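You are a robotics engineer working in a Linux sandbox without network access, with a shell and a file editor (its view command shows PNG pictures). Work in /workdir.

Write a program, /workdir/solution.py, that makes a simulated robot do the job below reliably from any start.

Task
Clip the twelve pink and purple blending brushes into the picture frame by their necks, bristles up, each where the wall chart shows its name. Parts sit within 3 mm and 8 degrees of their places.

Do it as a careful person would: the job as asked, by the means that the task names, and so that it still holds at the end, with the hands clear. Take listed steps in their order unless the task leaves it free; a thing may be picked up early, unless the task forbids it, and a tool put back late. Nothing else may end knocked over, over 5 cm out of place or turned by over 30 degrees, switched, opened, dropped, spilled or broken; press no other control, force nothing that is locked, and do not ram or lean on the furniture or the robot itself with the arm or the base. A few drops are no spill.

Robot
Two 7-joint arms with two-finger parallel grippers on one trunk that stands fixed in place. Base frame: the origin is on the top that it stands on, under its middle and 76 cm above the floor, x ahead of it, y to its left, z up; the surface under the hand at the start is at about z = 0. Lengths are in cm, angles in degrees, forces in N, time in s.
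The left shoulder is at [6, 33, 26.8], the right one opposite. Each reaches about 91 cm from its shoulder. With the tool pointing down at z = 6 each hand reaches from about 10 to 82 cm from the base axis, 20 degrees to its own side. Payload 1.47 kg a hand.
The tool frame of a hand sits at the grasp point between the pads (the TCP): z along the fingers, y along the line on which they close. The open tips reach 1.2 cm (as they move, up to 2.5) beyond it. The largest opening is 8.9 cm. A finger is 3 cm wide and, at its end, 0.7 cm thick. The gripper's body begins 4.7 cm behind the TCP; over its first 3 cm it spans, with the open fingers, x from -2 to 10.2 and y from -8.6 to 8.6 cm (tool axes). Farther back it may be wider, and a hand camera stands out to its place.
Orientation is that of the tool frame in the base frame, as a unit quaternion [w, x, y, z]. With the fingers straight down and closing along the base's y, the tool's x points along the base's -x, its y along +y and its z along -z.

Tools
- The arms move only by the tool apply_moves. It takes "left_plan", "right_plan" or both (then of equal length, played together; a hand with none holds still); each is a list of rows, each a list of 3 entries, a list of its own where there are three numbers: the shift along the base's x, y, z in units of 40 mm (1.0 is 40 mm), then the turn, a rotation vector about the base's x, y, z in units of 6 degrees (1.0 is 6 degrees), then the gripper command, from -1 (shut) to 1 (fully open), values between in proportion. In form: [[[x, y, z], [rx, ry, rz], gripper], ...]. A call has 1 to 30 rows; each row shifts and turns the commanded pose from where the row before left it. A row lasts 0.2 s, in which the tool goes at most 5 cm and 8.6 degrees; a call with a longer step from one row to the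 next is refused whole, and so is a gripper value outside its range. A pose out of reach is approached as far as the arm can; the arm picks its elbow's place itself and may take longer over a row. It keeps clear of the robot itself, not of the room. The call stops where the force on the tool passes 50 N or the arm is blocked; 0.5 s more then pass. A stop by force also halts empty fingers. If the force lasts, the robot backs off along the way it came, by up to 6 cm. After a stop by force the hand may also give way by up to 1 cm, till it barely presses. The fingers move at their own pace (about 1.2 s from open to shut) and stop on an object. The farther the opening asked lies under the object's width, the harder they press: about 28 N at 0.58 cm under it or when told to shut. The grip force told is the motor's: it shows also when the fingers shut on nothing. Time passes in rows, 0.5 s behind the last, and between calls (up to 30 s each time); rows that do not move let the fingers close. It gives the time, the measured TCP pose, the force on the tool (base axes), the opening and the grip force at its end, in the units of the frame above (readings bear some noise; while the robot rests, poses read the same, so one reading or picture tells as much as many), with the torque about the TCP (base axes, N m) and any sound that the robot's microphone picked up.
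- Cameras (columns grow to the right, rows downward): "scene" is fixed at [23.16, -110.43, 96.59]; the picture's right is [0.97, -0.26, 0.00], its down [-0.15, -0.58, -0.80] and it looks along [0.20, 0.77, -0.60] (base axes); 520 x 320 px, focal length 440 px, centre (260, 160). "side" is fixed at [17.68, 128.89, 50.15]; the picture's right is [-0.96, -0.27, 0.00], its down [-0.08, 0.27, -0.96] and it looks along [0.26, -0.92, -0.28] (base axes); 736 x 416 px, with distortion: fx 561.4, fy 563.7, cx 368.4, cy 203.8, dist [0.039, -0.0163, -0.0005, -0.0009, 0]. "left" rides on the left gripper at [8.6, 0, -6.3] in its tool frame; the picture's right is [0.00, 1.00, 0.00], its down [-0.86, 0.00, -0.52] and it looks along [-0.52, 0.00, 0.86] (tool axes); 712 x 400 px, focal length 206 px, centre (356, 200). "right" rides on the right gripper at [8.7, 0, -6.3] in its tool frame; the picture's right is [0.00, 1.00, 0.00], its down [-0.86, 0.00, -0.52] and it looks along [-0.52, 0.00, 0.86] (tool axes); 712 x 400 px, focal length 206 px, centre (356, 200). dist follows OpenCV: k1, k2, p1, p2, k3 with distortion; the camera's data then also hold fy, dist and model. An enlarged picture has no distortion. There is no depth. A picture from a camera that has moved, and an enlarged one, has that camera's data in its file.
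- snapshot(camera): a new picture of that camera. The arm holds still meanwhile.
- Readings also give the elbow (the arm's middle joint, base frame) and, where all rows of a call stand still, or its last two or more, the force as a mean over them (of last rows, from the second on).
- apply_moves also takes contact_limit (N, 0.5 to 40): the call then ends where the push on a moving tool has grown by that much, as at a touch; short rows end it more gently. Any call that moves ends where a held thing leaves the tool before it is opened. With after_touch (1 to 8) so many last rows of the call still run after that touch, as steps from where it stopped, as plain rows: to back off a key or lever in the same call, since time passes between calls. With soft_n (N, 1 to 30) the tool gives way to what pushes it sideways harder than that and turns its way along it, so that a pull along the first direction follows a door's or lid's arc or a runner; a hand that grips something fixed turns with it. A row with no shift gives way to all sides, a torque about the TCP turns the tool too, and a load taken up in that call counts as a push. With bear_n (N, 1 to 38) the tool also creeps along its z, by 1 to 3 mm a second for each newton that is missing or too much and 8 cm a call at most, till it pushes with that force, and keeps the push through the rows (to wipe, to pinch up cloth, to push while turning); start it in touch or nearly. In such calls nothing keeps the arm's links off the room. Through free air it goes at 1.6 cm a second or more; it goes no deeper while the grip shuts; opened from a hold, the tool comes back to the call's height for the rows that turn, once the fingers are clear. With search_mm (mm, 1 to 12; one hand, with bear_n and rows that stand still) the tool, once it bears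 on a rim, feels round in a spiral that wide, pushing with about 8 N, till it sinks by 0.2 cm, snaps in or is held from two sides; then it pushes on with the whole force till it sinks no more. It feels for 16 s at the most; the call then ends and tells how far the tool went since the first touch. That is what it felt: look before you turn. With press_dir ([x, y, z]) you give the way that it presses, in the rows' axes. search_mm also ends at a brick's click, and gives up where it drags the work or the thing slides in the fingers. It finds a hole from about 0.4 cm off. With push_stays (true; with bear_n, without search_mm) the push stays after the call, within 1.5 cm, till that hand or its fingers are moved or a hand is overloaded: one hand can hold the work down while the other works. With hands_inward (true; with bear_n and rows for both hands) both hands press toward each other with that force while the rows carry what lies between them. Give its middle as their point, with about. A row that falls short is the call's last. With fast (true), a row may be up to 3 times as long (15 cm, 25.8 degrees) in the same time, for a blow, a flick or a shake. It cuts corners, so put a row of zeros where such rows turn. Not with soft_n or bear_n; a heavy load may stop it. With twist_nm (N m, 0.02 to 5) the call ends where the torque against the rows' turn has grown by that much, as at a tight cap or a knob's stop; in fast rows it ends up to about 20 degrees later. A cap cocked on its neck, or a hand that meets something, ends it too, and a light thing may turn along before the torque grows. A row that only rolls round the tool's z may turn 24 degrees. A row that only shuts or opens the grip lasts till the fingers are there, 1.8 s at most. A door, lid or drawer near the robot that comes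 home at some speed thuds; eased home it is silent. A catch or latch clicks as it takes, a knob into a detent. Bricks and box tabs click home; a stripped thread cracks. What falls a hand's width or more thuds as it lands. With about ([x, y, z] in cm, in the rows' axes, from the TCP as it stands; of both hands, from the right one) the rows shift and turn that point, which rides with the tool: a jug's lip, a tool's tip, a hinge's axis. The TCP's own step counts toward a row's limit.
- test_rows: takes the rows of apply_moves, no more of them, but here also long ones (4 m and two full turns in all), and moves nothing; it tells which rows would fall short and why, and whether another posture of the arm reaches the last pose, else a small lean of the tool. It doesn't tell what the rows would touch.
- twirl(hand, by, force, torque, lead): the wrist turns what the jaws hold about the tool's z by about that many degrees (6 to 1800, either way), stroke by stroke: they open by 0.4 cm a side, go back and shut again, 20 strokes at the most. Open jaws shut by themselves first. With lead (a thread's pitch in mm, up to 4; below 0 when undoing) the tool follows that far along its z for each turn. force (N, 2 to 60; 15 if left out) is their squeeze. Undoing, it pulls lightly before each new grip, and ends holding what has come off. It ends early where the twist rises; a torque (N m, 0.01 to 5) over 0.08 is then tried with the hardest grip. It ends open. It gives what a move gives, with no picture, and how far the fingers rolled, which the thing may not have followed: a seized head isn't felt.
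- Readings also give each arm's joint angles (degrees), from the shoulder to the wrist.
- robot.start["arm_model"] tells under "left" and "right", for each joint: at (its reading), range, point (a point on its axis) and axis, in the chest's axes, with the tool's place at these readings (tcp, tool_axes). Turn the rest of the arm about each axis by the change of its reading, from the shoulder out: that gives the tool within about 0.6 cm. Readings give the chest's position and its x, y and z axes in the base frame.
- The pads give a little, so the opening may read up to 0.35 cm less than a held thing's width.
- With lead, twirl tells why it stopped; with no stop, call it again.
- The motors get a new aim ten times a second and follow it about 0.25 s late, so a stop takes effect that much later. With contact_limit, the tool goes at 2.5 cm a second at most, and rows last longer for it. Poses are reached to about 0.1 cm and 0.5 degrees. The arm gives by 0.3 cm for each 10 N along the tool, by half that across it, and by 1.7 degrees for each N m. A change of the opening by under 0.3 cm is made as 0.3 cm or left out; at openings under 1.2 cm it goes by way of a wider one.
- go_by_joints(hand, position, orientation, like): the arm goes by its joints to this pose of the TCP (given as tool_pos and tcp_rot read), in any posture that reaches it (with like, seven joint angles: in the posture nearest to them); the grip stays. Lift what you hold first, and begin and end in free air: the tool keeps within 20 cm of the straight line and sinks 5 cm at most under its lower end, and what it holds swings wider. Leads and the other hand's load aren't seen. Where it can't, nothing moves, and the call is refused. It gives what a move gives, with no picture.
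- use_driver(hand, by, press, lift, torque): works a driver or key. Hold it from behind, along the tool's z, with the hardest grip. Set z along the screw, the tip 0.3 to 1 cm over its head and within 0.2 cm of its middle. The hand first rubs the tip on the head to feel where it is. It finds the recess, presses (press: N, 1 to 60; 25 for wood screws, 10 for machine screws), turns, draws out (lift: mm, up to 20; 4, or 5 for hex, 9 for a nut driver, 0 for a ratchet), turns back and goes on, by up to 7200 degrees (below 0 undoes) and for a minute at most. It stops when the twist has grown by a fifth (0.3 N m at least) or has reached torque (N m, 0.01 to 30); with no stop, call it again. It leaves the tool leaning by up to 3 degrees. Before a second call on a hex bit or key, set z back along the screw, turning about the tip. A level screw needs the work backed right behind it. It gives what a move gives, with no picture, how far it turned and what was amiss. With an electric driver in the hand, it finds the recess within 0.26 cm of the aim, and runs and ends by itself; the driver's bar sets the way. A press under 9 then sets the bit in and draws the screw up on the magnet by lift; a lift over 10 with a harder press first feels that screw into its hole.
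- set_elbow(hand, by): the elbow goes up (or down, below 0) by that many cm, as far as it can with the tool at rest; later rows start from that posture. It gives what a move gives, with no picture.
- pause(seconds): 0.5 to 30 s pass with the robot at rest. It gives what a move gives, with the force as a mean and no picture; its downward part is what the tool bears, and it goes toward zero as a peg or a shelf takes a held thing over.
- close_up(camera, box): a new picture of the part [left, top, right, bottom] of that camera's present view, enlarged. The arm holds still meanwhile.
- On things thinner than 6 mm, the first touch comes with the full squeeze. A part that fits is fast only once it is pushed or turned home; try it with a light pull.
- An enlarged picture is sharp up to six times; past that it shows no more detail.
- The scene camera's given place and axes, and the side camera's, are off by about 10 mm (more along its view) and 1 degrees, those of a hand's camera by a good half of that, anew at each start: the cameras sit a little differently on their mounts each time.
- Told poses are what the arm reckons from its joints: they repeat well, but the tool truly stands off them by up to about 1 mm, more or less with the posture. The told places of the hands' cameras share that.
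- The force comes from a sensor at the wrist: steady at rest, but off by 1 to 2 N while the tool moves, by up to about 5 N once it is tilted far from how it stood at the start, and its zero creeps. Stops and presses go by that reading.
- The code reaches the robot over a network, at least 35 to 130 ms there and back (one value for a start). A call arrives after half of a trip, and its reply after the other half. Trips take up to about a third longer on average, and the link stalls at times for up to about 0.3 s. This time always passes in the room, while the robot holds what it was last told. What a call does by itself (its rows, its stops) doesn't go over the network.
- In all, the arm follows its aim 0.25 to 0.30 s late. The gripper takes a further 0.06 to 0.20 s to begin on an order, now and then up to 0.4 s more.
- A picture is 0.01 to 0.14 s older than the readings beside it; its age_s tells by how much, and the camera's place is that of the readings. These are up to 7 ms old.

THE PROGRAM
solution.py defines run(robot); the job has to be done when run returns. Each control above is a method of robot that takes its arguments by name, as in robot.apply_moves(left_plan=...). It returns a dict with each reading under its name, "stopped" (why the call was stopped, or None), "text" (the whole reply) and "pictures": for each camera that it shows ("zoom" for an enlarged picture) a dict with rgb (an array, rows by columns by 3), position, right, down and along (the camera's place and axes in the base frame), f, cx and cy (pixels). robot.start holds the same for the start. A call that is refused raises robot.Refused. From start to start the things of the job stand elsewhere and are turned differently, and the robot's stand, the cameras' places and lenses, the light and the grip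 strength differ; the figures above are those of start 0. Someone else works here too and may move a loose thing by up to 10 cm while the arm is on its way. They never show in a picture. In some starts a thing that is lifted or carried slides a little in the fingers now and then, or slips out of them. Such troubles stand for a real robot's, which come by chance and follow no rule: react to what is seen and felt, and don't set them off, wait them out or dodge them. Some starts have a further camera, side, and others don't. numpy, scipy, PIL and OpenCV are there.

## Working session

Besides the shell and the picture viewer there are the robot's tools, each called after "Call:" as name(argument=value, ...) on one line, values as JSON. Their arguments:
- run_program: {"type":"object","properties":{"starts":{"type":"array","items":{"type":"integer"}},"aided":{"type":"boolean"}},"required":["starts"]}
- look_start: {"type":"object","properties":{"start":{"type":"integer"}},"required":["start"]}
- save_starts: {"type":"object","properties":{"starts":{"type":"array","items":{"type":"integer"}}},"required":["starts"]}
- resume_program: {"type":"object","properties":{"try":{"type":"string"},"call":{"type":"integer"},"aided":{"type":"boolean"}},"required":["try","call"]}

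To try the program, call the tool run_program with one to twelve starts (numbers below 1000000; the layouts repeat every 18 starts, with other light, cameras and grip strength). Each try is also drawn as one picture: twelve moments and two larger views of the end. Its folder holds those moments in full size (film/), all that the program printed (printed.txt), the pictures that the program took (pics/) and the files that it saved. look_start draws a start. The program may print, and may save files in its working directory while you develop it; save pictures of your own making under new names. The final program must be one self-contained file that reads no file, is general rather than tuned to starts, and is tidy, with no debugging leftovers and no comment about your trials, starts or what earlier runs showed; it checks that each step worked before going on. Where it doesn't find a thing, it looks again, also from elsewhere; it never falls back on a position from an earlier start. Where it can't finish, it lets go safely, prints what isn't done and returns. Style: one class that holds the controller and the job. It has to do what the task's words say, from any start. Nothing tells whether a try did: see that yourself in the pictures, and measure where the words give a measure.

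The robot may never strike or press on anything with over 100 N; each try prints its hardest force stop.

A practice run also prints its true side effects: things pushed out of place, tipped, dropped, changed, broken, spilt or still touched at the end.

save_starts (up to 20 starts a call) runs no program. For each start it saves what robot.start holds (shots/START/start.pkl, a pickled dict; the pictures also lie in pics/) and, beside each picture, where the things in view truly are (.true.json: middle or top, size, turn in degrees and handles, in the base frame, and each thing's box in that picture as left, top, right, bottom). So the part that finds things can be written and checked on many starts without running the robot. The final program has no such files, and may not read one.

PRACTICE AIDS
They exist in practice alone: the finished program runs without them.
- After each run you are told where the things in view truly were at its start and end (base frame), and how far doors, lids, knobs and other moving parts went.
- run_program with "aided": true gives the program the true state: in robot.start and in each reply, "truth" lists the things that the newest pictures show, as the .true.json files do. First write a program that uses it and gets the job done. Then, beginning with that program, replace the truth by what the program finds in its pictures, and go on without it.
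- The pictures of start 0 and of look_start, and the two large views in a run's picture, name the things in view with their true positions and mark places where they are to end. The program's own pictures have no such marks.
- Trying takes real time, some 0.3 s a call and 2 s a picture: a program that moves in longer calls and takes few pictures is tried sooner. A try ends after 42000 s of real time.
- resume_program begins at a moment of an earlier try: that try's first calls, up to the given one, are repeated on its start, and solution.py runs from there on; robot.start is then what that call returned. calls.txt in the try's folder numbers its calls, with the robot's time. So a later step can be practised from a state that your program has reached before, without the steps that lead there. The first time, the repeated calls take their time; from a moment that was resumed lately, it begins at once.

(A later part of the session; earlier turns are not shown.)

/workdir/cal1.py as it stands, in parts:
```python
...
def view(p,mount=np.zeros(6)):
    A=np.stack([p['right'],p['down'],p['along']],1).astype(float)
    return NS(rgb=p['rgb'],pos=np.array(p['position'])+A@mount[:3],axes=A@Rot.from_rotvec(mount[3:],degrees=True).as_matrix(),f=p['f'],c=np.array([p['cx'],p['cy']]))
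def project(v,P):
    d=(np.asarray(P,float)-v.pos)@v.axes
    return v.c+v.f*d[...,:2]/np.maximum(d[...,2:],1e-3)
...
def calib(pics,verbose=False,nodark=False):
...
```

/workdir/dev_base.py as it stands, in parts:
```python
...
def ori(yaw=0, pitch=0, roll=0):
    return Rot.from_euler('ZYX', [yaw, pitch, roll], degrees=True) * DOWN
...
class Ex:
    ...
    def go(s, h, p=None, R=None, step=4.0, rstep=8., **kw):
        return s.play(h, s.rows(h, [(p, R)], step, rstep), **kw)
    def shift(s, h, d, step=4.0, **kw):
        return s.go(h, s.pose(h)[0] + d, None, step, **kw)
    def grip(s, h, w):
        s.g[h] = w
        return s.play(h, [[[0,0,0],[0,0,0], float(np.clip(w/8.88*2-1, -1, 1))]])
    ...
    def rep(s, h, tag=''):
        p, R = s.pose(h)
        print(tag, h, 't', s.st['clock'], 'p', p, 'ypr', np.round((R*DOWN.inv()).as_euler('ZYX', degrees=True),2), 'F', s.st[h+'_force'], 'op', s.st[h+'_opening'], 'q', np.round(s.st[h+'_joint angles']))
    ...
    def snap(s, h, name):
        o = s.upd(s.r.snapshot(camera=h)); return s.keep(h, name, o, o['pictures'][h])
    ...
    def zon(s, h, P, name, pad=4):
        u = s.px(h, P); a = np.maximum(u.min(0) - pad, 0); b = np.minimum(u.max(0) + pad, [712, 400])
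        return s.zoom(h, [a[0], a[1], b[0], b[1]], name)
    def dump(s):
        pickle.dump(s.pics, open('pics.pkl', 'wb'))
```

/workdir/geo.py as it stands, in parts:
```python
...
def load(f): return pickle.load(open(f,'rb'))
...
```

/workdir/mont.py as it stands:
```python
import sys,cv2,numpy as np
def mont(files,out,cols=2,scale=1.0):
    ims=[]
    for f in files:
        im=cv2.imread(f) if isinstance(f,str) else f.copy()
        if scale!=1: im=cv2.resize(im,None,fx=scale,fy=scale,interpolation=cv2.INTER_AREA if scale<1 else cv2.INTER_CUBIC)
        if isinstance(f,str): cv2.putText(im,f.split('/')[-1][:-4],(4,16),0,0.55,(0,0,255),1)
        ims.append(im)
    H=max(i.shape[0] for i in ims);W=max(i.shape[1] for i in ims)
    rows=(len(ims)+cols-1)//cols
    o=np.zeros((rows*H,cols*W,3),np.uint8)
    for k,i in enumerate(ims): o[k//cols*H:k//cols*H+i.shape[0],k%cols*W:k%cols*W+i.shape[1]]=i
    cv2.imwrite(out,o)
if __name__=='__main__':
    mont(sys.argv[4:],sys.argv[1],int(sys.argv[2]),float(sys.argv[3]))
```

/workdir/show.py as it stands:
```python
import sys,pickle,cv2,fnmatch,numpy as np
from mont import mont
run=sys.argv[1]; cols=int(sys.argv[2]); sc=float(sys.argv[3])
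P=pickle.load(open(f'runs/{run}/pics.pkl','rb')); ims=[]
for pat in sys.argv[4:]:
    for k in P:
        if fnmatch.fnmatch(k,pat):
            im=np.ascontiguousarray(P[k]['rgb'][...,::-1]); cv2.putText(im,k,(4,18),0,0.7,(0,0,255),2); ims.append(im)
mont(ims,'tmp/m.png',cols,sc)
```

```bash
cd /workdir; cat > det1.py <<'E'
from cal1 import *
ST=np.array([-7.45,-7.3,-7,-6.5,-6,-5,-4.25,-3.5,-2.5,-1.25,-0.25,0.75,1.75,3.67,3.9,4.3,4.9,5.56,6.2,6.8,7.2,7.45])
HW=np.array([0,.25,.42,.6,.73,.89,.925,.9,.78,.575,.41,.31,.275,.275,.6,.9,1.12,1.2,1.12,.9,.6,0])
def flat(v,o,U,V,nu,nv):
    P=np.array(o,float)+np.arange(nu)[None,:,None]*np.array(U,float)+np.arange(nv)[:,None,None]*np.array(V,float)
    m=project(v,P).astype(np.float32)
    u,w=m[...,0],m[...,1]
    return cv2.remap(v.rgb,u,w,cv2.INTER_LINEAR,borderMode=cv2.BORDER_REPLICATE),(u>0)&(u<711)&(w>0)&(w<399)
def detect(v,box,s=6):
    im,ok=flat(v,(box[0],box[2],0.8),(1/s,0,0),(0,1/s,0),int((box[1]-box[0])*s),int((box[3]-box[2])*s))
    f=im.astype(np.float32)+8
    bg=cv2.blur(cv2.morphologyEx(f,cv2.MORPH_CLOSE,np.ones((19,19),np.uint8)),(9,9))
    r=np.log(f/bg)
    fg=np.tanh((r.max(2)-r.min(2))/0.15+np.maximum(-r.mean(2)-0.1,0)/0.6)
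    g=np.arange(-9*s,9*s+1)/s; X,Y=np.meshgrid(g,g)
    best=np.full(fg.shape,-9,np.float32); arg=np.zeros(fg.shape)
    for a in range(0,360,5):
        c,n=np.cos(np.radians(a)),np.sin(np.radians(a)); S=c*X+n*Y; T=abs(c*Y-n*X)
        d=np.maximum(T-np.interp(S,ST,HW),abs(S)-7.45)
        w=np.where(S>3.6,0.4,1)
        ins=np.clip(0.5-d*s,0,1)*np.where(d>-0.45,1,0.4)*w; out=np.clip(0.5+d*s,0,1)*np.clip((0.55-d)*s,0,1)*w
        k=(ins/ins.sum()-out/out.sum()).astype(np.float32)
        sc=cv2.filter2D(fg,-1,k,borderType=cv2.BORDER_REPLICATE)
        arg[sc>best]=a; best=np.maximum(best,sc)
    pk=(best==cv2.dilate(best,np.ones((9,9))))&(best>0.22)&ok
    out=sorted([(best[i,j],box[0]+j/s,box[2]+i/s,arg[i,j]) for i,j in np.argwhere(pk)],reverse=True)
    keep=[]
    def line(q): return np.array(q[1:3])+np.linspace(-6,6,13)[:,None]*[np.cos(np.radians(q[3])),np.sin(np.radians(q[3]))]
    for q in out:
        if all((np.linalg.norm(line(q)[:,None]-line(k)[None],axis=-1).min(1)<1.0).mean()<0.3 for k in keep): keep.append(q)
    return keep,im,fg
if __name__=='__main__':
  ims=[]
  for run in sys.argv[1:]:
    P=pickle.load(open(f'runs/{run}/pics.pkl','rb'))
    for h,sd in(('left',1),('right',-1)):
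        m=calib([P[f'cal_{h}_{i}'] for i in range(6)])
        p=P[f'cal_{h}_0']; v=view(p,m); box=(6,50,28*sd-30,28*sd+30); t=time.time()
        k,im,fg=detect(v,box); print(run,h,time.time()-t)
        T=[(t['centre'][0],t['centre'][1],t['yaw']) for t in p['truth'] if t['name']=='blending brush']
        o=cv2.resize(np.hstack([im[...,::-1],cv2.cvtColor((fg*255).astype(np.uint8),cv2.COLOR_GRAY2BGR)]),None,fx=1.5,fy=1.5)
        for q in k:
            d=np.array(T)-q[1:]; j=np.hypot(d[:,0],d[:,1]).argmin()
            print('  %.2f'%q[0],np.array(q[1:]),d[j] if np.hypot(*d[j,:2])<2 else '--')
            a=np.array([q[1]-box[0],q[2]-box[2]])*9; u=np.array([np.cos(np.radians(q[3])),np.sin(np.radians(q[3]))])*9*7.45
            cv2.arrowedLine(o,tuple((a-u).astype(int)),tuple((a+u).astype(int)),(0,200,0),1,tipLength=0.05)
        ims.append(o)
  from mont import mont; mont(ims,'tmp/m.png',2)
E
python3 det1.py 012_start18 012_start19 012_start29
```

```text
012_start18 left 0.36329078674316406
  0.37 [36.83 39.17  0.  ] [ 0.27  0.03 -1.  ]
  0.36 [ 20.83  33.   295.  ] [  -0.03    0.1  -361.  ]
  0.35 [37.33 35.33  0.  ] [ 0.07  0.17 -1.  ]
  0.32 [36.83 31.5  10.  ] [ 0.97  0.4  -2.  ]
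  0.32 [ 49.17  47.   180.  ] --
  0.32 [ 29.    -0.17 275.  ] --
  0.31 [ 45.5    9.33 150.  ] --
  0.30 [ 36.    27.33 350.  ] [   0.6     0.27 -361.  ]
  0.28 [29. 10. 85.] --
  0.28 [ 46.83  45.   210.  ] --
  0.25 [ 48.83   9.17 150.  ] --
  0.25 [ 36.33  28.83 340.  ] [   0.27   -1.23 -351.  ]
  0.24 [33.5 16.5  0. ] --
  0.24 [23.5  15.67 75.  ] --
  0.23 [21.67 -2.   95.  ] --
  0.23 [ 40.5  -2.  270. ] --
  0.22 [48.5 40.   0. ] --
012_start18 right 0.34107065200805664
  0.33 [ 19.67 -24.17 285.  ] [  -0.07    0.07 -362.  ]
  0.33 [ 32.33 -18.17  10.  ] [ 0.17  0.27 -1.  ]
  0.32 [ 49.   -5.5 180. ] --
  0.30 [ 45.67 -45.17 150.  ] --
  0.30 [ 27.67 -43.67 100.  ] --
  0.30 [ 32. -33.   5.] [ 0.2  0.1 -1. ]
  0.30 [ 25. -47. 265.] --
  0.30 [ 19.  -46.5 260. ] --
  0.29 [ 37.67 -38.5   15.  ] [ 0.13  0.   -1.  ]
  0.29 [ 23.17 -47.67 275.  ] --
  0.29 [ 32.5 -47.5 300. ] --
  0.28 [ 21.17 -58.    85.  ] --
  0.28 [ 36.5 -45.5  80. ] --
  0.25 [ 29.   -1.5 275. ] --
  0.25 [ 48.83 -44.83 345.  ] --
  0.25 [ 23.5  -8.  285. ] --
  0.25 [ 49.67 -14.83 175.  ] --
  0.24 [ 32.5  -24.83   0.  ] [ 0.3   0.43 -1.  ]
  0.23 [ 24.83 -58.    90.  ] --
  0.23 [ 20.33   1.5  265.  ] --
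  0.23 [40.5   1.83 95.  ] --
012_start19 left 0.33875489234924316
  0.36 [ 48.83  48.33 180.  ] --
  0.36 [ 45.33  10.5  150.  ] --
  0.34 [37.   49.17  0.  ] --
  0.33 [ 37.17  37.5  350.  ] [   0.33    0.2  -360.  ]
  0.33 [ 22.    43.83 255.  ] [  -0.2    -0.23 -362.  ]
  0.32 [37.  45.5  0. ] [ 0.4  0.  -1. ]
  0.32 [ 49.67  27.   185.  ] --
  0.31 [37.5 41.5  5. ] [0.3 0.4 3. ]
  0.28 [ 29.17   8.5  275.  ] --
  0.26 [ 49.83   1.   175.  ] --
  0.26 [ 36.17  27.   355.  ] --
  0.25 [49.83 40.67  0.  ] --
  0.25 [29.17 20.33 85.  ] --
  0.25 [ 49.33   7.5  180.  ] --
  0.25 [ 48.67  10.5  150.  ] --
  0.24 [ 39.5    1.17 175.  ] --
  0.24 [ 21.83  20.   250.  ] --
  0.24 [47.17 44.67 35.  ] --
  0.24 [ 46.83  32.17 180.  ] --
  0.23 [ 23.67   2.   285.  ] --
  0.22 [49.83 15.17  0.  ] --
012_start19 right 0.3590404987335205
  0.39 [ 31.33 -27.83  10.  ] [ 0.17 -0.17 -2.  ]
  0.39 [ 20.5  -15.33 275.  ] [  -0.2     0.03 -361.  ]
  0.35 [ 47.    -4.67 180.  ] --
  0.33 [ 48.83  -7.67 180.  ] --
  0.31 [ 32.17 -23.     5.  ] [ 0.03  0.1  -1.  ]
  0.30 [ 27.83 -48.83  85.  ] --
  0.29 [ 27.5  -33.67 100.  ] --
  0.28 [32.17 -8.5   5.  ] [0.33 0.6  4.  ]
  0.28 [ 30.33 -33.5  110.  ] --
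  0.28 [ 21.   -52.17 265.  ] --
  0.28 [ 19.17 -36.   255.  ] --
  0.27 [ 23.  -37.5 270. ] --
  0.27 [40.83  0.5   5.  ] --
  0.27 [ 45.67 -10.33 210.  ] --
  0.27 [ 45.5 -45.5 150. ] --
  0.27 [ 47.83 -45.   340.  ] --
  0.26 [ 43.33 -58.    85.  ] --
  0.26 [ 49.83 -40.83   0.  ] --
  0.25 [ 35. -41. 250.] --
  0.25 [ 49.83 -48.67 185.  ] --
  0.24 [ 43. -50.   0.] --
  0.24 [ 24.33   0.17 275.  ] --
  0.24 [ 32.67 -14.83   0.  ] [ 0.13  0.43 -1.  ]
  0.23 [ 24.83 -37.5  265.  ] --
  0.23 [ 49.83 -15.17   0.  ] --
  0.22 [30.67 -4.17  0.  ] --
012_start29 left 0.31484174728393555
  0.35 [31.83 34.    0.  ] [ 0.27  0.2  -1.  ]
  0.34 [ 49.83  16.5  185.  ] --
  0.32 [24.    4.67 85.  ] --
  0.31 [31.33 30.33  0.  ] [ 1.07  0.17 -1.  ]
  0.30 [ 17.67  31.   270.  ] [   0.13   -0.2  -359.  ]
  0.30 [ 24.33  23.67 165.  ] --
  0.29 [31.5  26.33 10.  ] [ 1.3   0.57 -2.  ]
  0.28 [27.5 11.5  5. ] --
  0.27 [ 23.5  56.  170. ] --
  0.27 [ 48.  46. 190.] --
  0.26 [ 49.83  26.5  180.  ] --
  0.26 [14.5  -0.67 90.  ] --
  0.25 [ 49.     8.67 180.  ] --
  0.25 [ 26.17  13.   355.  ] --
  0.25 [ 31.83  23.67 340.  ] [  -0.23   -1.07 -351.  ]
  0.24 [ 45.83  11.33 150.  ] --
  0.24 [ 30.33  57.83 265.  ] --
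  0.23 [ 16.83  57.83 265.  ] --
  0.23 [18.67 10.33 75.  ] --
  0.22 [ 49.83  40.33 175.  ] --
  0.22 [ 37.5   12.83 185.  ] --
012_start29 right 0.35349369049072266
  0.38 [ 29.   -42.83  20.  ] [0.3  0.13 0.  ]
  0.38 [ 26.83 -38.     5.  ] [ 0.37  0.1  -1.  ]
  0.33 [ 15.17 -35.17  95.  ] [  -0.07   -0.23 -189.  ]
  0.32 [ 49.67  -8.   180.  ] --
  0.31 [ 15.33 -45.67  85.  ] --
  0.31 [ 27.33 -23.17  10.  ] [ 0.17  0.27 -1.  ]
  0.30 [ 48.67 -19.   180.  ] --
  0.30 [ 24.   -6.5 275. ] --
  0.29 [ 49.  -48.5 180. ] --
  0.29 [ 25.83 -48.67 120.  ] --
  0.28 [ 17.5  -46.67 100.  ] --
  0.28 [ 49.83 -16.33 175.  ] --
  0.28 [ 24.17 -53.67 280.  ] --
  0.27 [ 20.17 -51.5  265.  ] --
  0.26 [ 30.17 -55.83 250.  ] --
  0.26 [ 45.83 -45.83 150.  ] --
  0.24 [ 46.   -10.67 210.  ] --
  0.24 [ 18.67 -12.67 285.  ] --
  0.24 [ 31. -15.   5.] --
```

View /workdir/tmp/m.png

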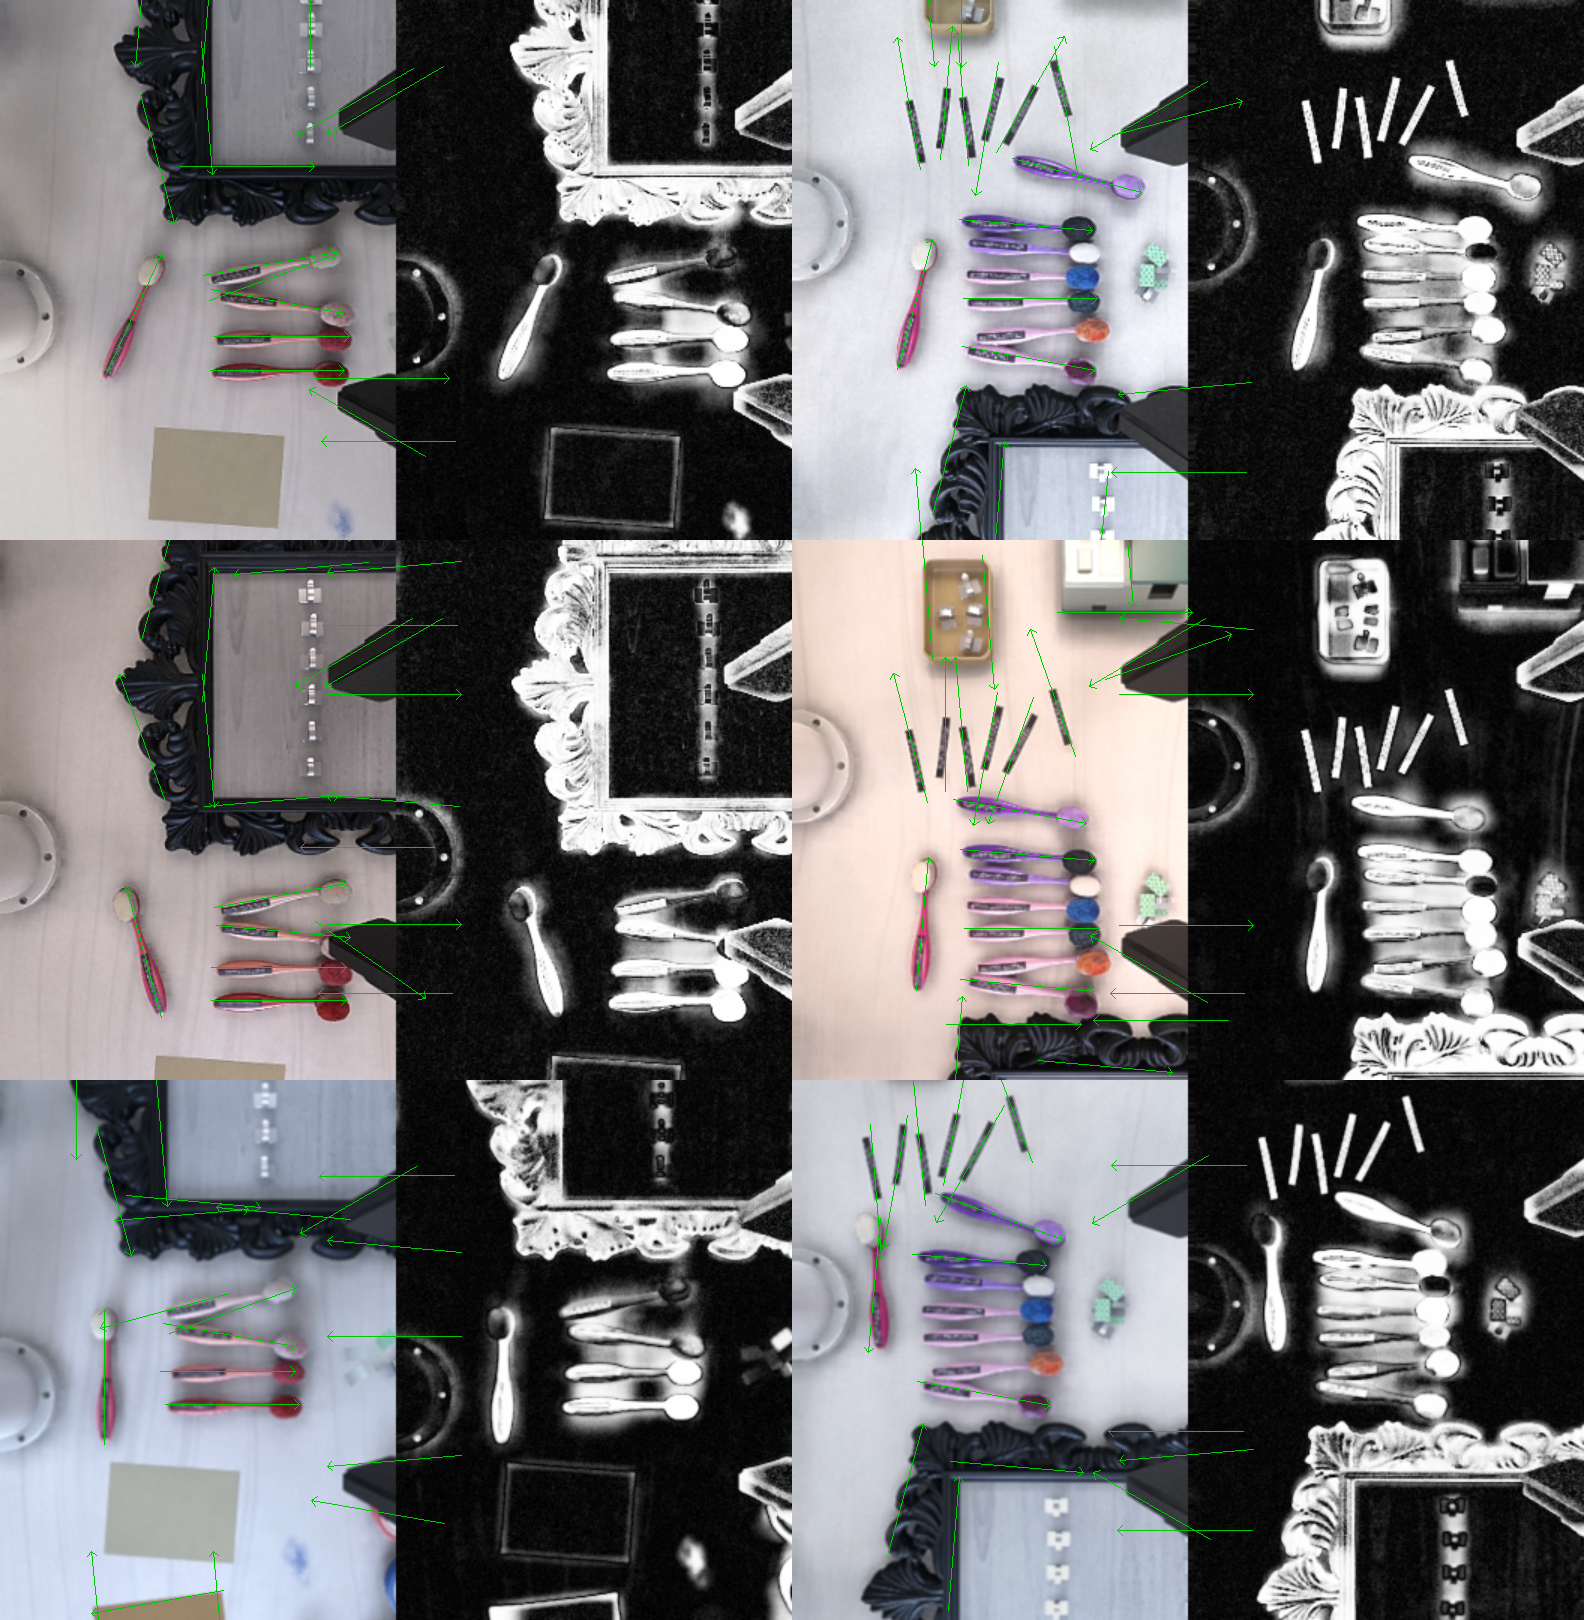

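```bash
cd /workdir; cat > det2.py <<'E'
from det1 import *
def edge_field(im,eps=0.03):
    f=np.log(cv2.GaussianBlur(im.astype(np.float32),(0,0),1.0)+12)
    l=f.mean(2,keepdims=True); f=0.58*l+1.6*(f-l)
    gx=cv2.Sobel(f,-1,1,0)/8; gy=cv2.Sobel(f,-1,0,1)/8
    z=((gx+1j*gy)**2).sum(2); mag=np.sqrt(abs(z)).astype(np.float32); a=np.angle(z)/2
    Y,X=np.indices(mag.shape).astype(np.float32); c,s=np.cos(a).astype(np.float32),np.sin(a).astype(np.float32)
    top=(mag>=cv2.remap(mag,X+c,Y+s,1))&(mag>=cv2.remap(mag,X-c,Y-s,1))
    return top*z/(abs(z)+eps**2)
def detect(v,box,s=5):
    im,ok=flat(v,(box[0],box[2],0.7),(.5/s,0,0),(0,.5/s,0),int((box[1]-box[0])*s)*2,int((box[3]-box[2])*s)*2)
    z=edge_field(im)*ok
    F=[cv2.GaussianBlur(q.astype(np.float32),(0,0),1.1)[::2,::2]*2.76 for q in (z.real,z.imag)]
    st=np.r_[np.arange(-7.4,-6.9,.1),np.arange(-6.8,3.5,0.2)]; hw=np.interp(st,ST,HW); sl=np.gradient(hw,st)
    pts=np.r_[st+1j*hw,st-1j*hw]; nr=np.r_[-sl+1j,-sl-1j]; nr/=abs(nr)
    w=np.r_[np.where(st>-0.5,1.5,1),np.where(st>-0.5,1.5,1)]; w/=w.sum()
    best=np.full(F[0].shape,-9,np.float32); arg=np.zeros(best.shape); R=8*s
    for a in range(0,360,3):
        e=np.exp(1j*np.radians(a)); p=pts*e*s; k=np.zeros((2*R+1,2*R+1),complex)
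        np.add.at(k,(np.round(p.imag).astype(int)+R,np.round(p.real).astype(int)+R),(nr*e)**2*w)
        sc=cv2.filter2D(F[0],-1,k.real.astype(np.float32),borderType=0)+cv2.filter2D(F[1],-1,k.imag.astype(np.float32),borderType=0)
        arg[sc>best]=a; best=np.maximum(best,sc)
    pk=(best==cv2.dilate(best,np.ones((5,5))))&(best>0.25)
    out=sorted([(best[i,j],box[0]+j/s,box[2]+i/s,arg[i,j]) for i,j in np.argwhere(pk)],reverse=True)
    keep=[]
    def line(q): return np.array(q[1:3])+np.linspace(-6,6,13)[:,None]*[np.cos(np.radians(q[3])),np.sin(np.radians(q[3]))]
    for q in out:
        if all((np.linalg.norm(line(q)[:,None]-line(k)[None],axis=-1).min(1)<1.0).mean()<0.3 for k in keep): keep.append(q)
    return keep,im,abs(z)
if __name__=='__main__':
  ims=[]
  for run in sys.argv[1:]:
    P=pickle.load(open(f'runs/{run}/pics.pkl','rb'))
    for h,sd in(('left',1),('right',-1)):
        m=calib([P[f'cal_{h}_{i}'] for i in range(6)])
        p=P[f'cal_{h}_0']; v=view(p,m); box=(6,50,28*sd-30,28*sd+30); t=time.time()
        k,im,fg=detect(v,box); print(run,h,time.time()-t)
        T=[(t['centre'][0],t['centre'][1],t['yaw']) for t in p['truth'] if t['name']=='blending brush']
        o=np.hstack([im[...,::-1],cv2.cvtColor((fg*255).astype(np.uint8),cv2.COLOR_GRAY2BGR)])
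        fal=[]
        for q in k:
            d=np.array(T)-q[1:]; d[:,2]=(d[:,2]+180)%360-180; j=np.hypot(d[:,0],d[:,1]).argmin()
            if np.hypot(*d[j,:2])<2: print('  %.2f'%q[0],np.array(q[1:]),d[j])
            else: fal.append(round(float(q[0]),2))
            a=np.array([q[1]-box[0],q[2]-box[2]])*10; u=np.array([np.cos(np.radians(q[3])),np.sin(np.radians(q[3]))])*10*7.45
            if q[0]>0.35: cv2.arrowedLine(o,tuple((a-u).astype(int)),tuple((a+u).astype(int)),(0,200,0),1,tipLength=0.05)
        print('  false',fal[:8]); ims.append(o)
  from mont import mont; mont(ims[:4],'tmp/m.png',2)
E
python3 det2.py 012_start29 012_start18 012_start19
```

```text
012_start29 left 0.7717618942260742
  0.66 [ 17.8  30.4 270. ] [0.  0.4 1. ]
  0.59 [31.4 34.   0. ] [ 0.7  0.2 -1. ]
  0.59 [32.4 30.6  0. ] [ 0.  -0.1 -1. ]
  0.57 [ 31.6  22.6 348. ] [0. 0. 1.]
  0.52 [32.8 26.8  9. ] [ 0.   0.1 -1. ]
  false [0.52, 0.51, 0.47, 0.45, 0.42, 0.41, 0.4, 0.39]
012_start29 right 0.7647674083709717
  0.75 [ 29.4 -42.6  21. ] [-0.1 -0.1 -1. ]
  0.67 [ 15.4 -35.6 267. ] [-0.3  0.2 -1. ]
  0.61 [ 27.2 -37.8   6. ] [ 0.  -0.1 -2. ]
  0.59 [ 28.  -29.4   0. ] [-0.2  0.  -1. ]
  0.54 [ 28.4 -35.2   3. ] [-0.5 -0.1  2. ]
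  0.51 [ 28.8 -26.  357. ] [-0.1  0.  -2. ]
  0.51 [ 27.4 -23.   12. ] [ 0.1  0.1 -3. ]
  0.48 [ 27.8 -32.2   0. ] [-0.2 -0.1  1. ]
  0.30 [ 14.4 -34.2  84. ] [   0.7   -1.2 -178. ]
  false [0.61, 0.6, 0.52, 0.52, 0.49, 0.48, 0.41, 0.41]
012_start18 left 0.7421166896820068
  0.75 [ 20.8  33.  294. ] [0.  0.1 0. ]
  0.71 [37.4 35.6  0. ] [ 0.  -0.1 -1. ]
  0.68 [37.8 32.   9. ] [ 0.  -0.1 -1. ]
  0.66 [37.  39.2  0. ] [ 0.1  0.  -1. ]
  0.65 [ 36.6  27.6 348. ] [0. 0. 1.]
  false [0.71, 0.61, 0.6, 0.52, 0.47, 0.45, 0.41, 0.4]
012_start18 right 0.974076509475708
  0.73 [ 33.  -30.4   6. ] [-0.1  0.1 -1. ]
  0.72 [ 19.8 -24.8 282. ] [-0.2  0.7  1. ]
  0.70 [ 37.4 -38.6  15. ] [ 0.4  0.1 -1. ]
  0.66 [ 32.8 -24.4   0. ] [ 0.  0. -1.]
  0.63 [ 32.6 -18.   12. ] [-0.1  0.1 -3. ]
  0.63 [ 32.2 -33.    3. ] [0.  0.1 1. ]
  0.60 [ 33.8 -21.  354. ] [-0.1  0.   1. ]
  0.55 [ 32.6 -27.4   0. ] [0.  0.1 1. ]
  0.25 [ 33.8 -19.4   3. ] [-0.1 -1.6 -8. ]
  false [0.78, 0.68, 0.56, 0.51, 0.46, 0.46, 0.44, 0.43]
012_start19 left 0.8868772983551025
  0.71 [37.6 42.   9. ] [ 0.2 -0.1 -1. ]
  0.70 [ 21.8  43.4 255. ] [ 0.   0.2 -2. ]
  0.69 [ 37.6  37.8 351. ] [-0.1 -0.1 -1. ]
  0.69 [37.4 45.6  0. ] [ 0.  -0.1 -1. ]
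  false [0.8, 0.8, 0.76, 0.76, 0.7, 0.68, 0.62, 0.61]
012_start19 right 0.8808736801147461
  0.67 [ 33.  -14.4   0. ] [-0.2 -0.  -1. ]
  0.65 [ 33.2 -20.4   6. ] [-0.3  0.1 -1. ]
  0.63 [ 20.4 -15.2 273. ] [-0.1 -0.1  1. ]
  0.61 [ 32.8 -17.4   0. ] [-0.2  0.1  1. ]
  0.61 [ 32.2 -23.    3. ] [0.  0.1 1. ]
  0.61 [ 34. -11. 354.] [-0.3  0.   1. ]
  0.60 [33.  -7.8  9. ] [-0.5 -0.1  0. ]
  0.58 [ 31.4 -28.    9. ] [ 0.1  0.  -1. ]
  0.52 [ 30.6 -21.8 186. ] [  1.6  -1.1 178. ]
  false [0.58, 0.51, 0.47, 0.46, 0.45, 0.43, 0.41, 0.41]
```

View /workdir/tmp/m.png

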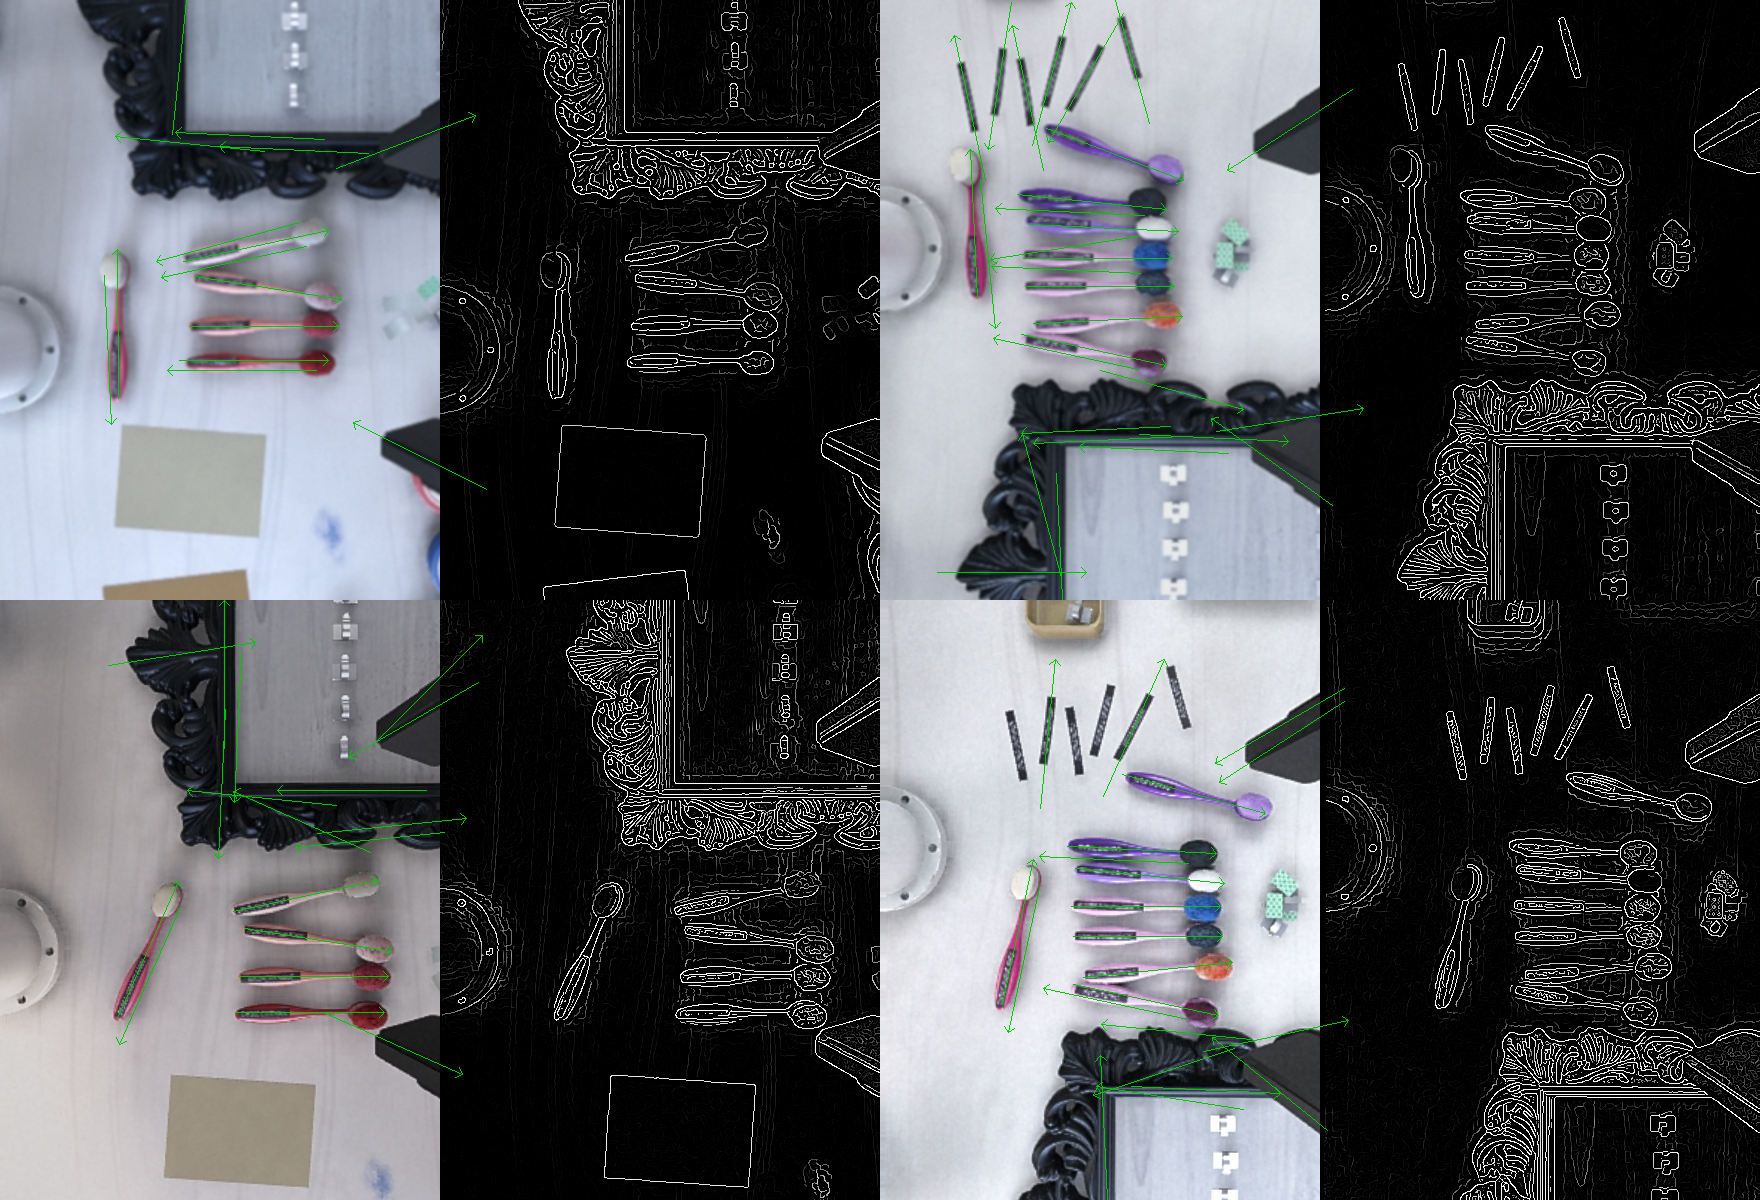

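```bash
cd /workdir; cat dev_base.py > solution.py; cat >> solution.py <<'E'

def box(c, yaw, z0=0):
    u = np.array([np.cos(np.radians(yaw)), np.sin(np.radians(yaw)), 0]); n = np.array([-u[1], u[0], 0])
    return [np.array([c[0], c[1], z0+z]) + s*u + t*n for s in (-8.2, 8.2) for t in (-2, 2) for z in (0, 2.6)]
def run(robot):
    e = Ex(robot); h = 'right'; sd = -1
    e.go('left', (38, 36, 26), ori())
    e.go(h, (42, -26, 26), ori())
    views = [((40, 28*sd, 22), ori(0, 31)), ((42, 28*sd, 20), ori()), ((44, 26*sd, 16), ori(0, -25)), ((40, 28*sd, 16), ori(-70, 0)), ((36, 26*sd, 18), ori(-140, 10)), ((44, 26*sd, 12), ori(0, 15))]
    for i, (p, R) in enumerate(views):
        if i == 5: e.go(h, (40, 28*sd, 18), ori(-70, 0))
        e.go(h, p, R); e.snap(h, f'cal_{h}_{i}')
    c = np.array([37.8, -38.5, 0]); yaw = 14; u = np.array([np.cos(np.radians(yaw)), np.sin(np.radians(yaw)), 0])
    e.grip(h, 2.8)
    e.go(h, c - 3.5*u + (0, 0, 7), ori(yaw)); e.zon(h, box(c, yaw), 'pre'); e.snap(h, 'pre_full')
    e.go(h, c - 3.5*u + (0, 0, 2.7), ori(yaw), step=1.5); e.zon(h, box(c, yaw), 'low')
    e.grip(h, 0); e.rep(h, 'shut'); e.zon(h, box(c, yaw), 'held0'); e.snap(h, 'held_full')
    e.shift(h, (0, 0, 5)); e.zon(h, box(c, yaw, 5), 'held1')
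    c = np.array([47.8, 4, 0]); yaw = -90; u = np.array([0, -1, 0.])
    e.go(h, c - 3.5*u + (0, 0, 7.7), ori(yaw)); e.zon(h, box(c, yaw, 5), 'held2')
    e.go(h, c - 3.5*u + (0, 0, 4.2), ori(yaw)); e.shift(h, (0, 0, -1), 0.1, contact_limit=3); e.rep(h, 'touch'); e.zon(h, box(c, yaw, .9), 'held3')
    e.grip(h, 3); e.shift(h, (0, 0, 4.5)); e.zon(h, box(c, yaw, .9), 'm_pre')
    e.grip(h, 8.88)
    e.go(h, c + 3*u + (0, 0, 12), ori(yaw)); e.zon(h, box(c, yaw, .9), 'm_along')
    e.go(h, c + (5.5, 0, 9), ori(0, 10)); e.zon(h, box(c, yaw, .9), 'm_top')
    e.go(h, c + (-2, 0, 9), ori(0, -10)); e.zon(h, box(c, yaw, .9), 'm_50')
    e.go(h, c + (-3.5, 0, 7), ori(0, -38)); e.zon(h, box(c, yaw, .9), 'm_25')
    e.go(h, c + (-3.5, 0, 12), ori(0, 0))
    e.go(h, c + (14, 0, 10), ori(0, 45)); e.zon(h, box(c, yaw, .9), 'm_back')
    for r, x in enumerate((40.5, 55.8)):
        for k, (dx, z, pt) in enumerate(((5, 12, 15), (-2, 10, 0), (-6.5, 8, 0))):
            e.go(h, (x+dx, 4, z), ori(0, pt))
            e.zon(h, [(x+dx, 4+dy, 1) for dx in (-2, 2) for dy in (-13, 13)], f'row{r}{k}')
    e.dump()
E
```

```text
(no output)
```

Call:
run_program(starts=[36], aided=true)

```text
start 36: the program ran to its end; ended at 63 s after 58 calls; force stops 0; side effects: none; picture: runs/013_start36/film.png
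truly, at the start (base frame, cm): blending brush middle [37.4, 35.5, 1.2], turned -1.0 degrees; blending brush middle [37.8, 31.9, 1.2], turned 8.0 degrees; blending brush middle [36.6, 27.6, 1.2], turned -11.0 degrees; blending brush middle [32.5, -17.9, 1.2], turned 9.0 degrees; blending brush middle [33.7, -21.0, 1.2], turned -5.0 degrees; blending brush middle [32.8, -24.4, 1.2], turned -1.0 degrees; blending brush middle [20.8, 33.1, 1.2], turned -66.0 degrees; blending brush middle [19.6, -24.1, 1.2], turned -77.0 degrees; blending brush middle [32.6, -27.3, 1.2], turned 1.0 degrees; blending brush middle [32.9, -30.3, 1.2], turned 5.0 degrees; blending brush middle [37.8, -38.5, 1.2], turned 14.0 degrees; blending brush middle [32.2, -32.9, 1.2], turned 4.0 degrees; sixth lower clip tongue middle [40.4, -5.7, 1.6], turned to -0.0 degrees (shut 0.0, open 28.0); loose clip tongue middle [45.7, -25.5, 0.7], turned to -0.0 degrees (shut 0.0, open 28.0); fifth lower clip tongue middle [40.7, -2.1, 1.6], turned to -0.0 degrees (shut 0.0, open 28.0); adhesive clip middle [45.6, -25.4, 0.1], turned 121.0 degrees
truly, at the end (base frame, cm): blending brush middle [37.4, 35.5, 1.2], turned -1.0 degrees; blending brush middle [37.8, 31.9, 1.2], turned 8.0 degrees; blending brush middle [36.6, 27.6, 1.2], turned -11.0 degrees; blending brush middle [32.5, -17.9, 1.2], turned 9.0 degrees; blending brush middle [33.7, -21.0, 1.2], turned -5.0 degrees; blending brush middle [32.8, -24.4, 1.2], turned -1.0 degrees; blending brush middle [20.8, 33.1, 1.2], turned -66.0 degrees; blending brush middle [19.6, -24.1, 1.2], turned -77.0 degrees; blending brush middle [32.6, -27.3, 1.2], turned 1.0 degrees; blending brush middle [32.9, -30.3, 1.2], turned 5.0 degrees; blending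 brush middle [47.8, 4.2, 2.1], turned -90.0 degrees; blending brush middle [32.2, -32.9, 1.2], turned 4.0 degrees; ornate picture frame middle [46.1, 4.0, 0.9], turned -90.0 degrees; third upper clip tongue middle [55.8, 5.5, 1.6], turned to -0.0 degrees (shut 0.0, open 28.0); fourth upper clip tongue middle [55.8, 0.8, 1.6], turned to -0.0 degrees (shut 0.0, open 28.0); second upper clip tongue middle [55.7, 9.9, 1.6], turned to -0.0 degrees (shut 0.0, open 28.0)
truly, parts that move: sixth lower clip tongue turns from 0 (shut) to 28 (open) degrees: -0 at the start, -0 to -0 on the way, -0 at the end; loose clip tongue turns from 0 (shut) to 28 (open) degrees: -0 at the start, -0 to -0 on the way, -0 at the end; fifth lower clip tongue turns from 0 (shut) to 28 (open) degrees: -0 at the start, -0 to -0 on the way, -0 at the end; loose clip tongue turns from 0 (shut) to 28 (open) degrees: -0 at the start, -0 to -0 on the way, -0 at the end; loose clip tongue turns from 0 (shut) to 28 (open) degrees: -0 at the start, -0 to -0 on the way, -0 at the end; loose clip tongue turns from 0 (shut) to 28 (open) degrees: -0 at the start, -0 to -0 on the way, -0 at the end; third lower clip tongue turns from 0 (shut) to 28 (open) degrees: -0 at the start, -0 to -0 on the way, -0 at the end; second lower clip tongue turns from 0 (shut) to 28 (open) degrees: -0 at the start, -0 to -0 on the way, -0 at the end
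shut right t 27.5 p [ 34.48 -39.33   2.6 ] ypr [13.78 -0.09 -0.24] F [0.1, -0.2, 0.0] op 1.88 q [  64.  -60.  -89.  158.  -77.   63. -154.]
touch right t 37.5 p [47.8   7.61  3.58] ypr [-89.84  -0.08  -0.08] F [0.3, -0.2, 0.7] op 1.88 q [ 175.  -61. -115.   96.  -61.   66.  -12.]
```

```bash
cd /workdir; python3 show.py 013_start36 3 0.9 'pre*' low 'held*' 'm_*' 'row*'
```

```text
(no output)
```

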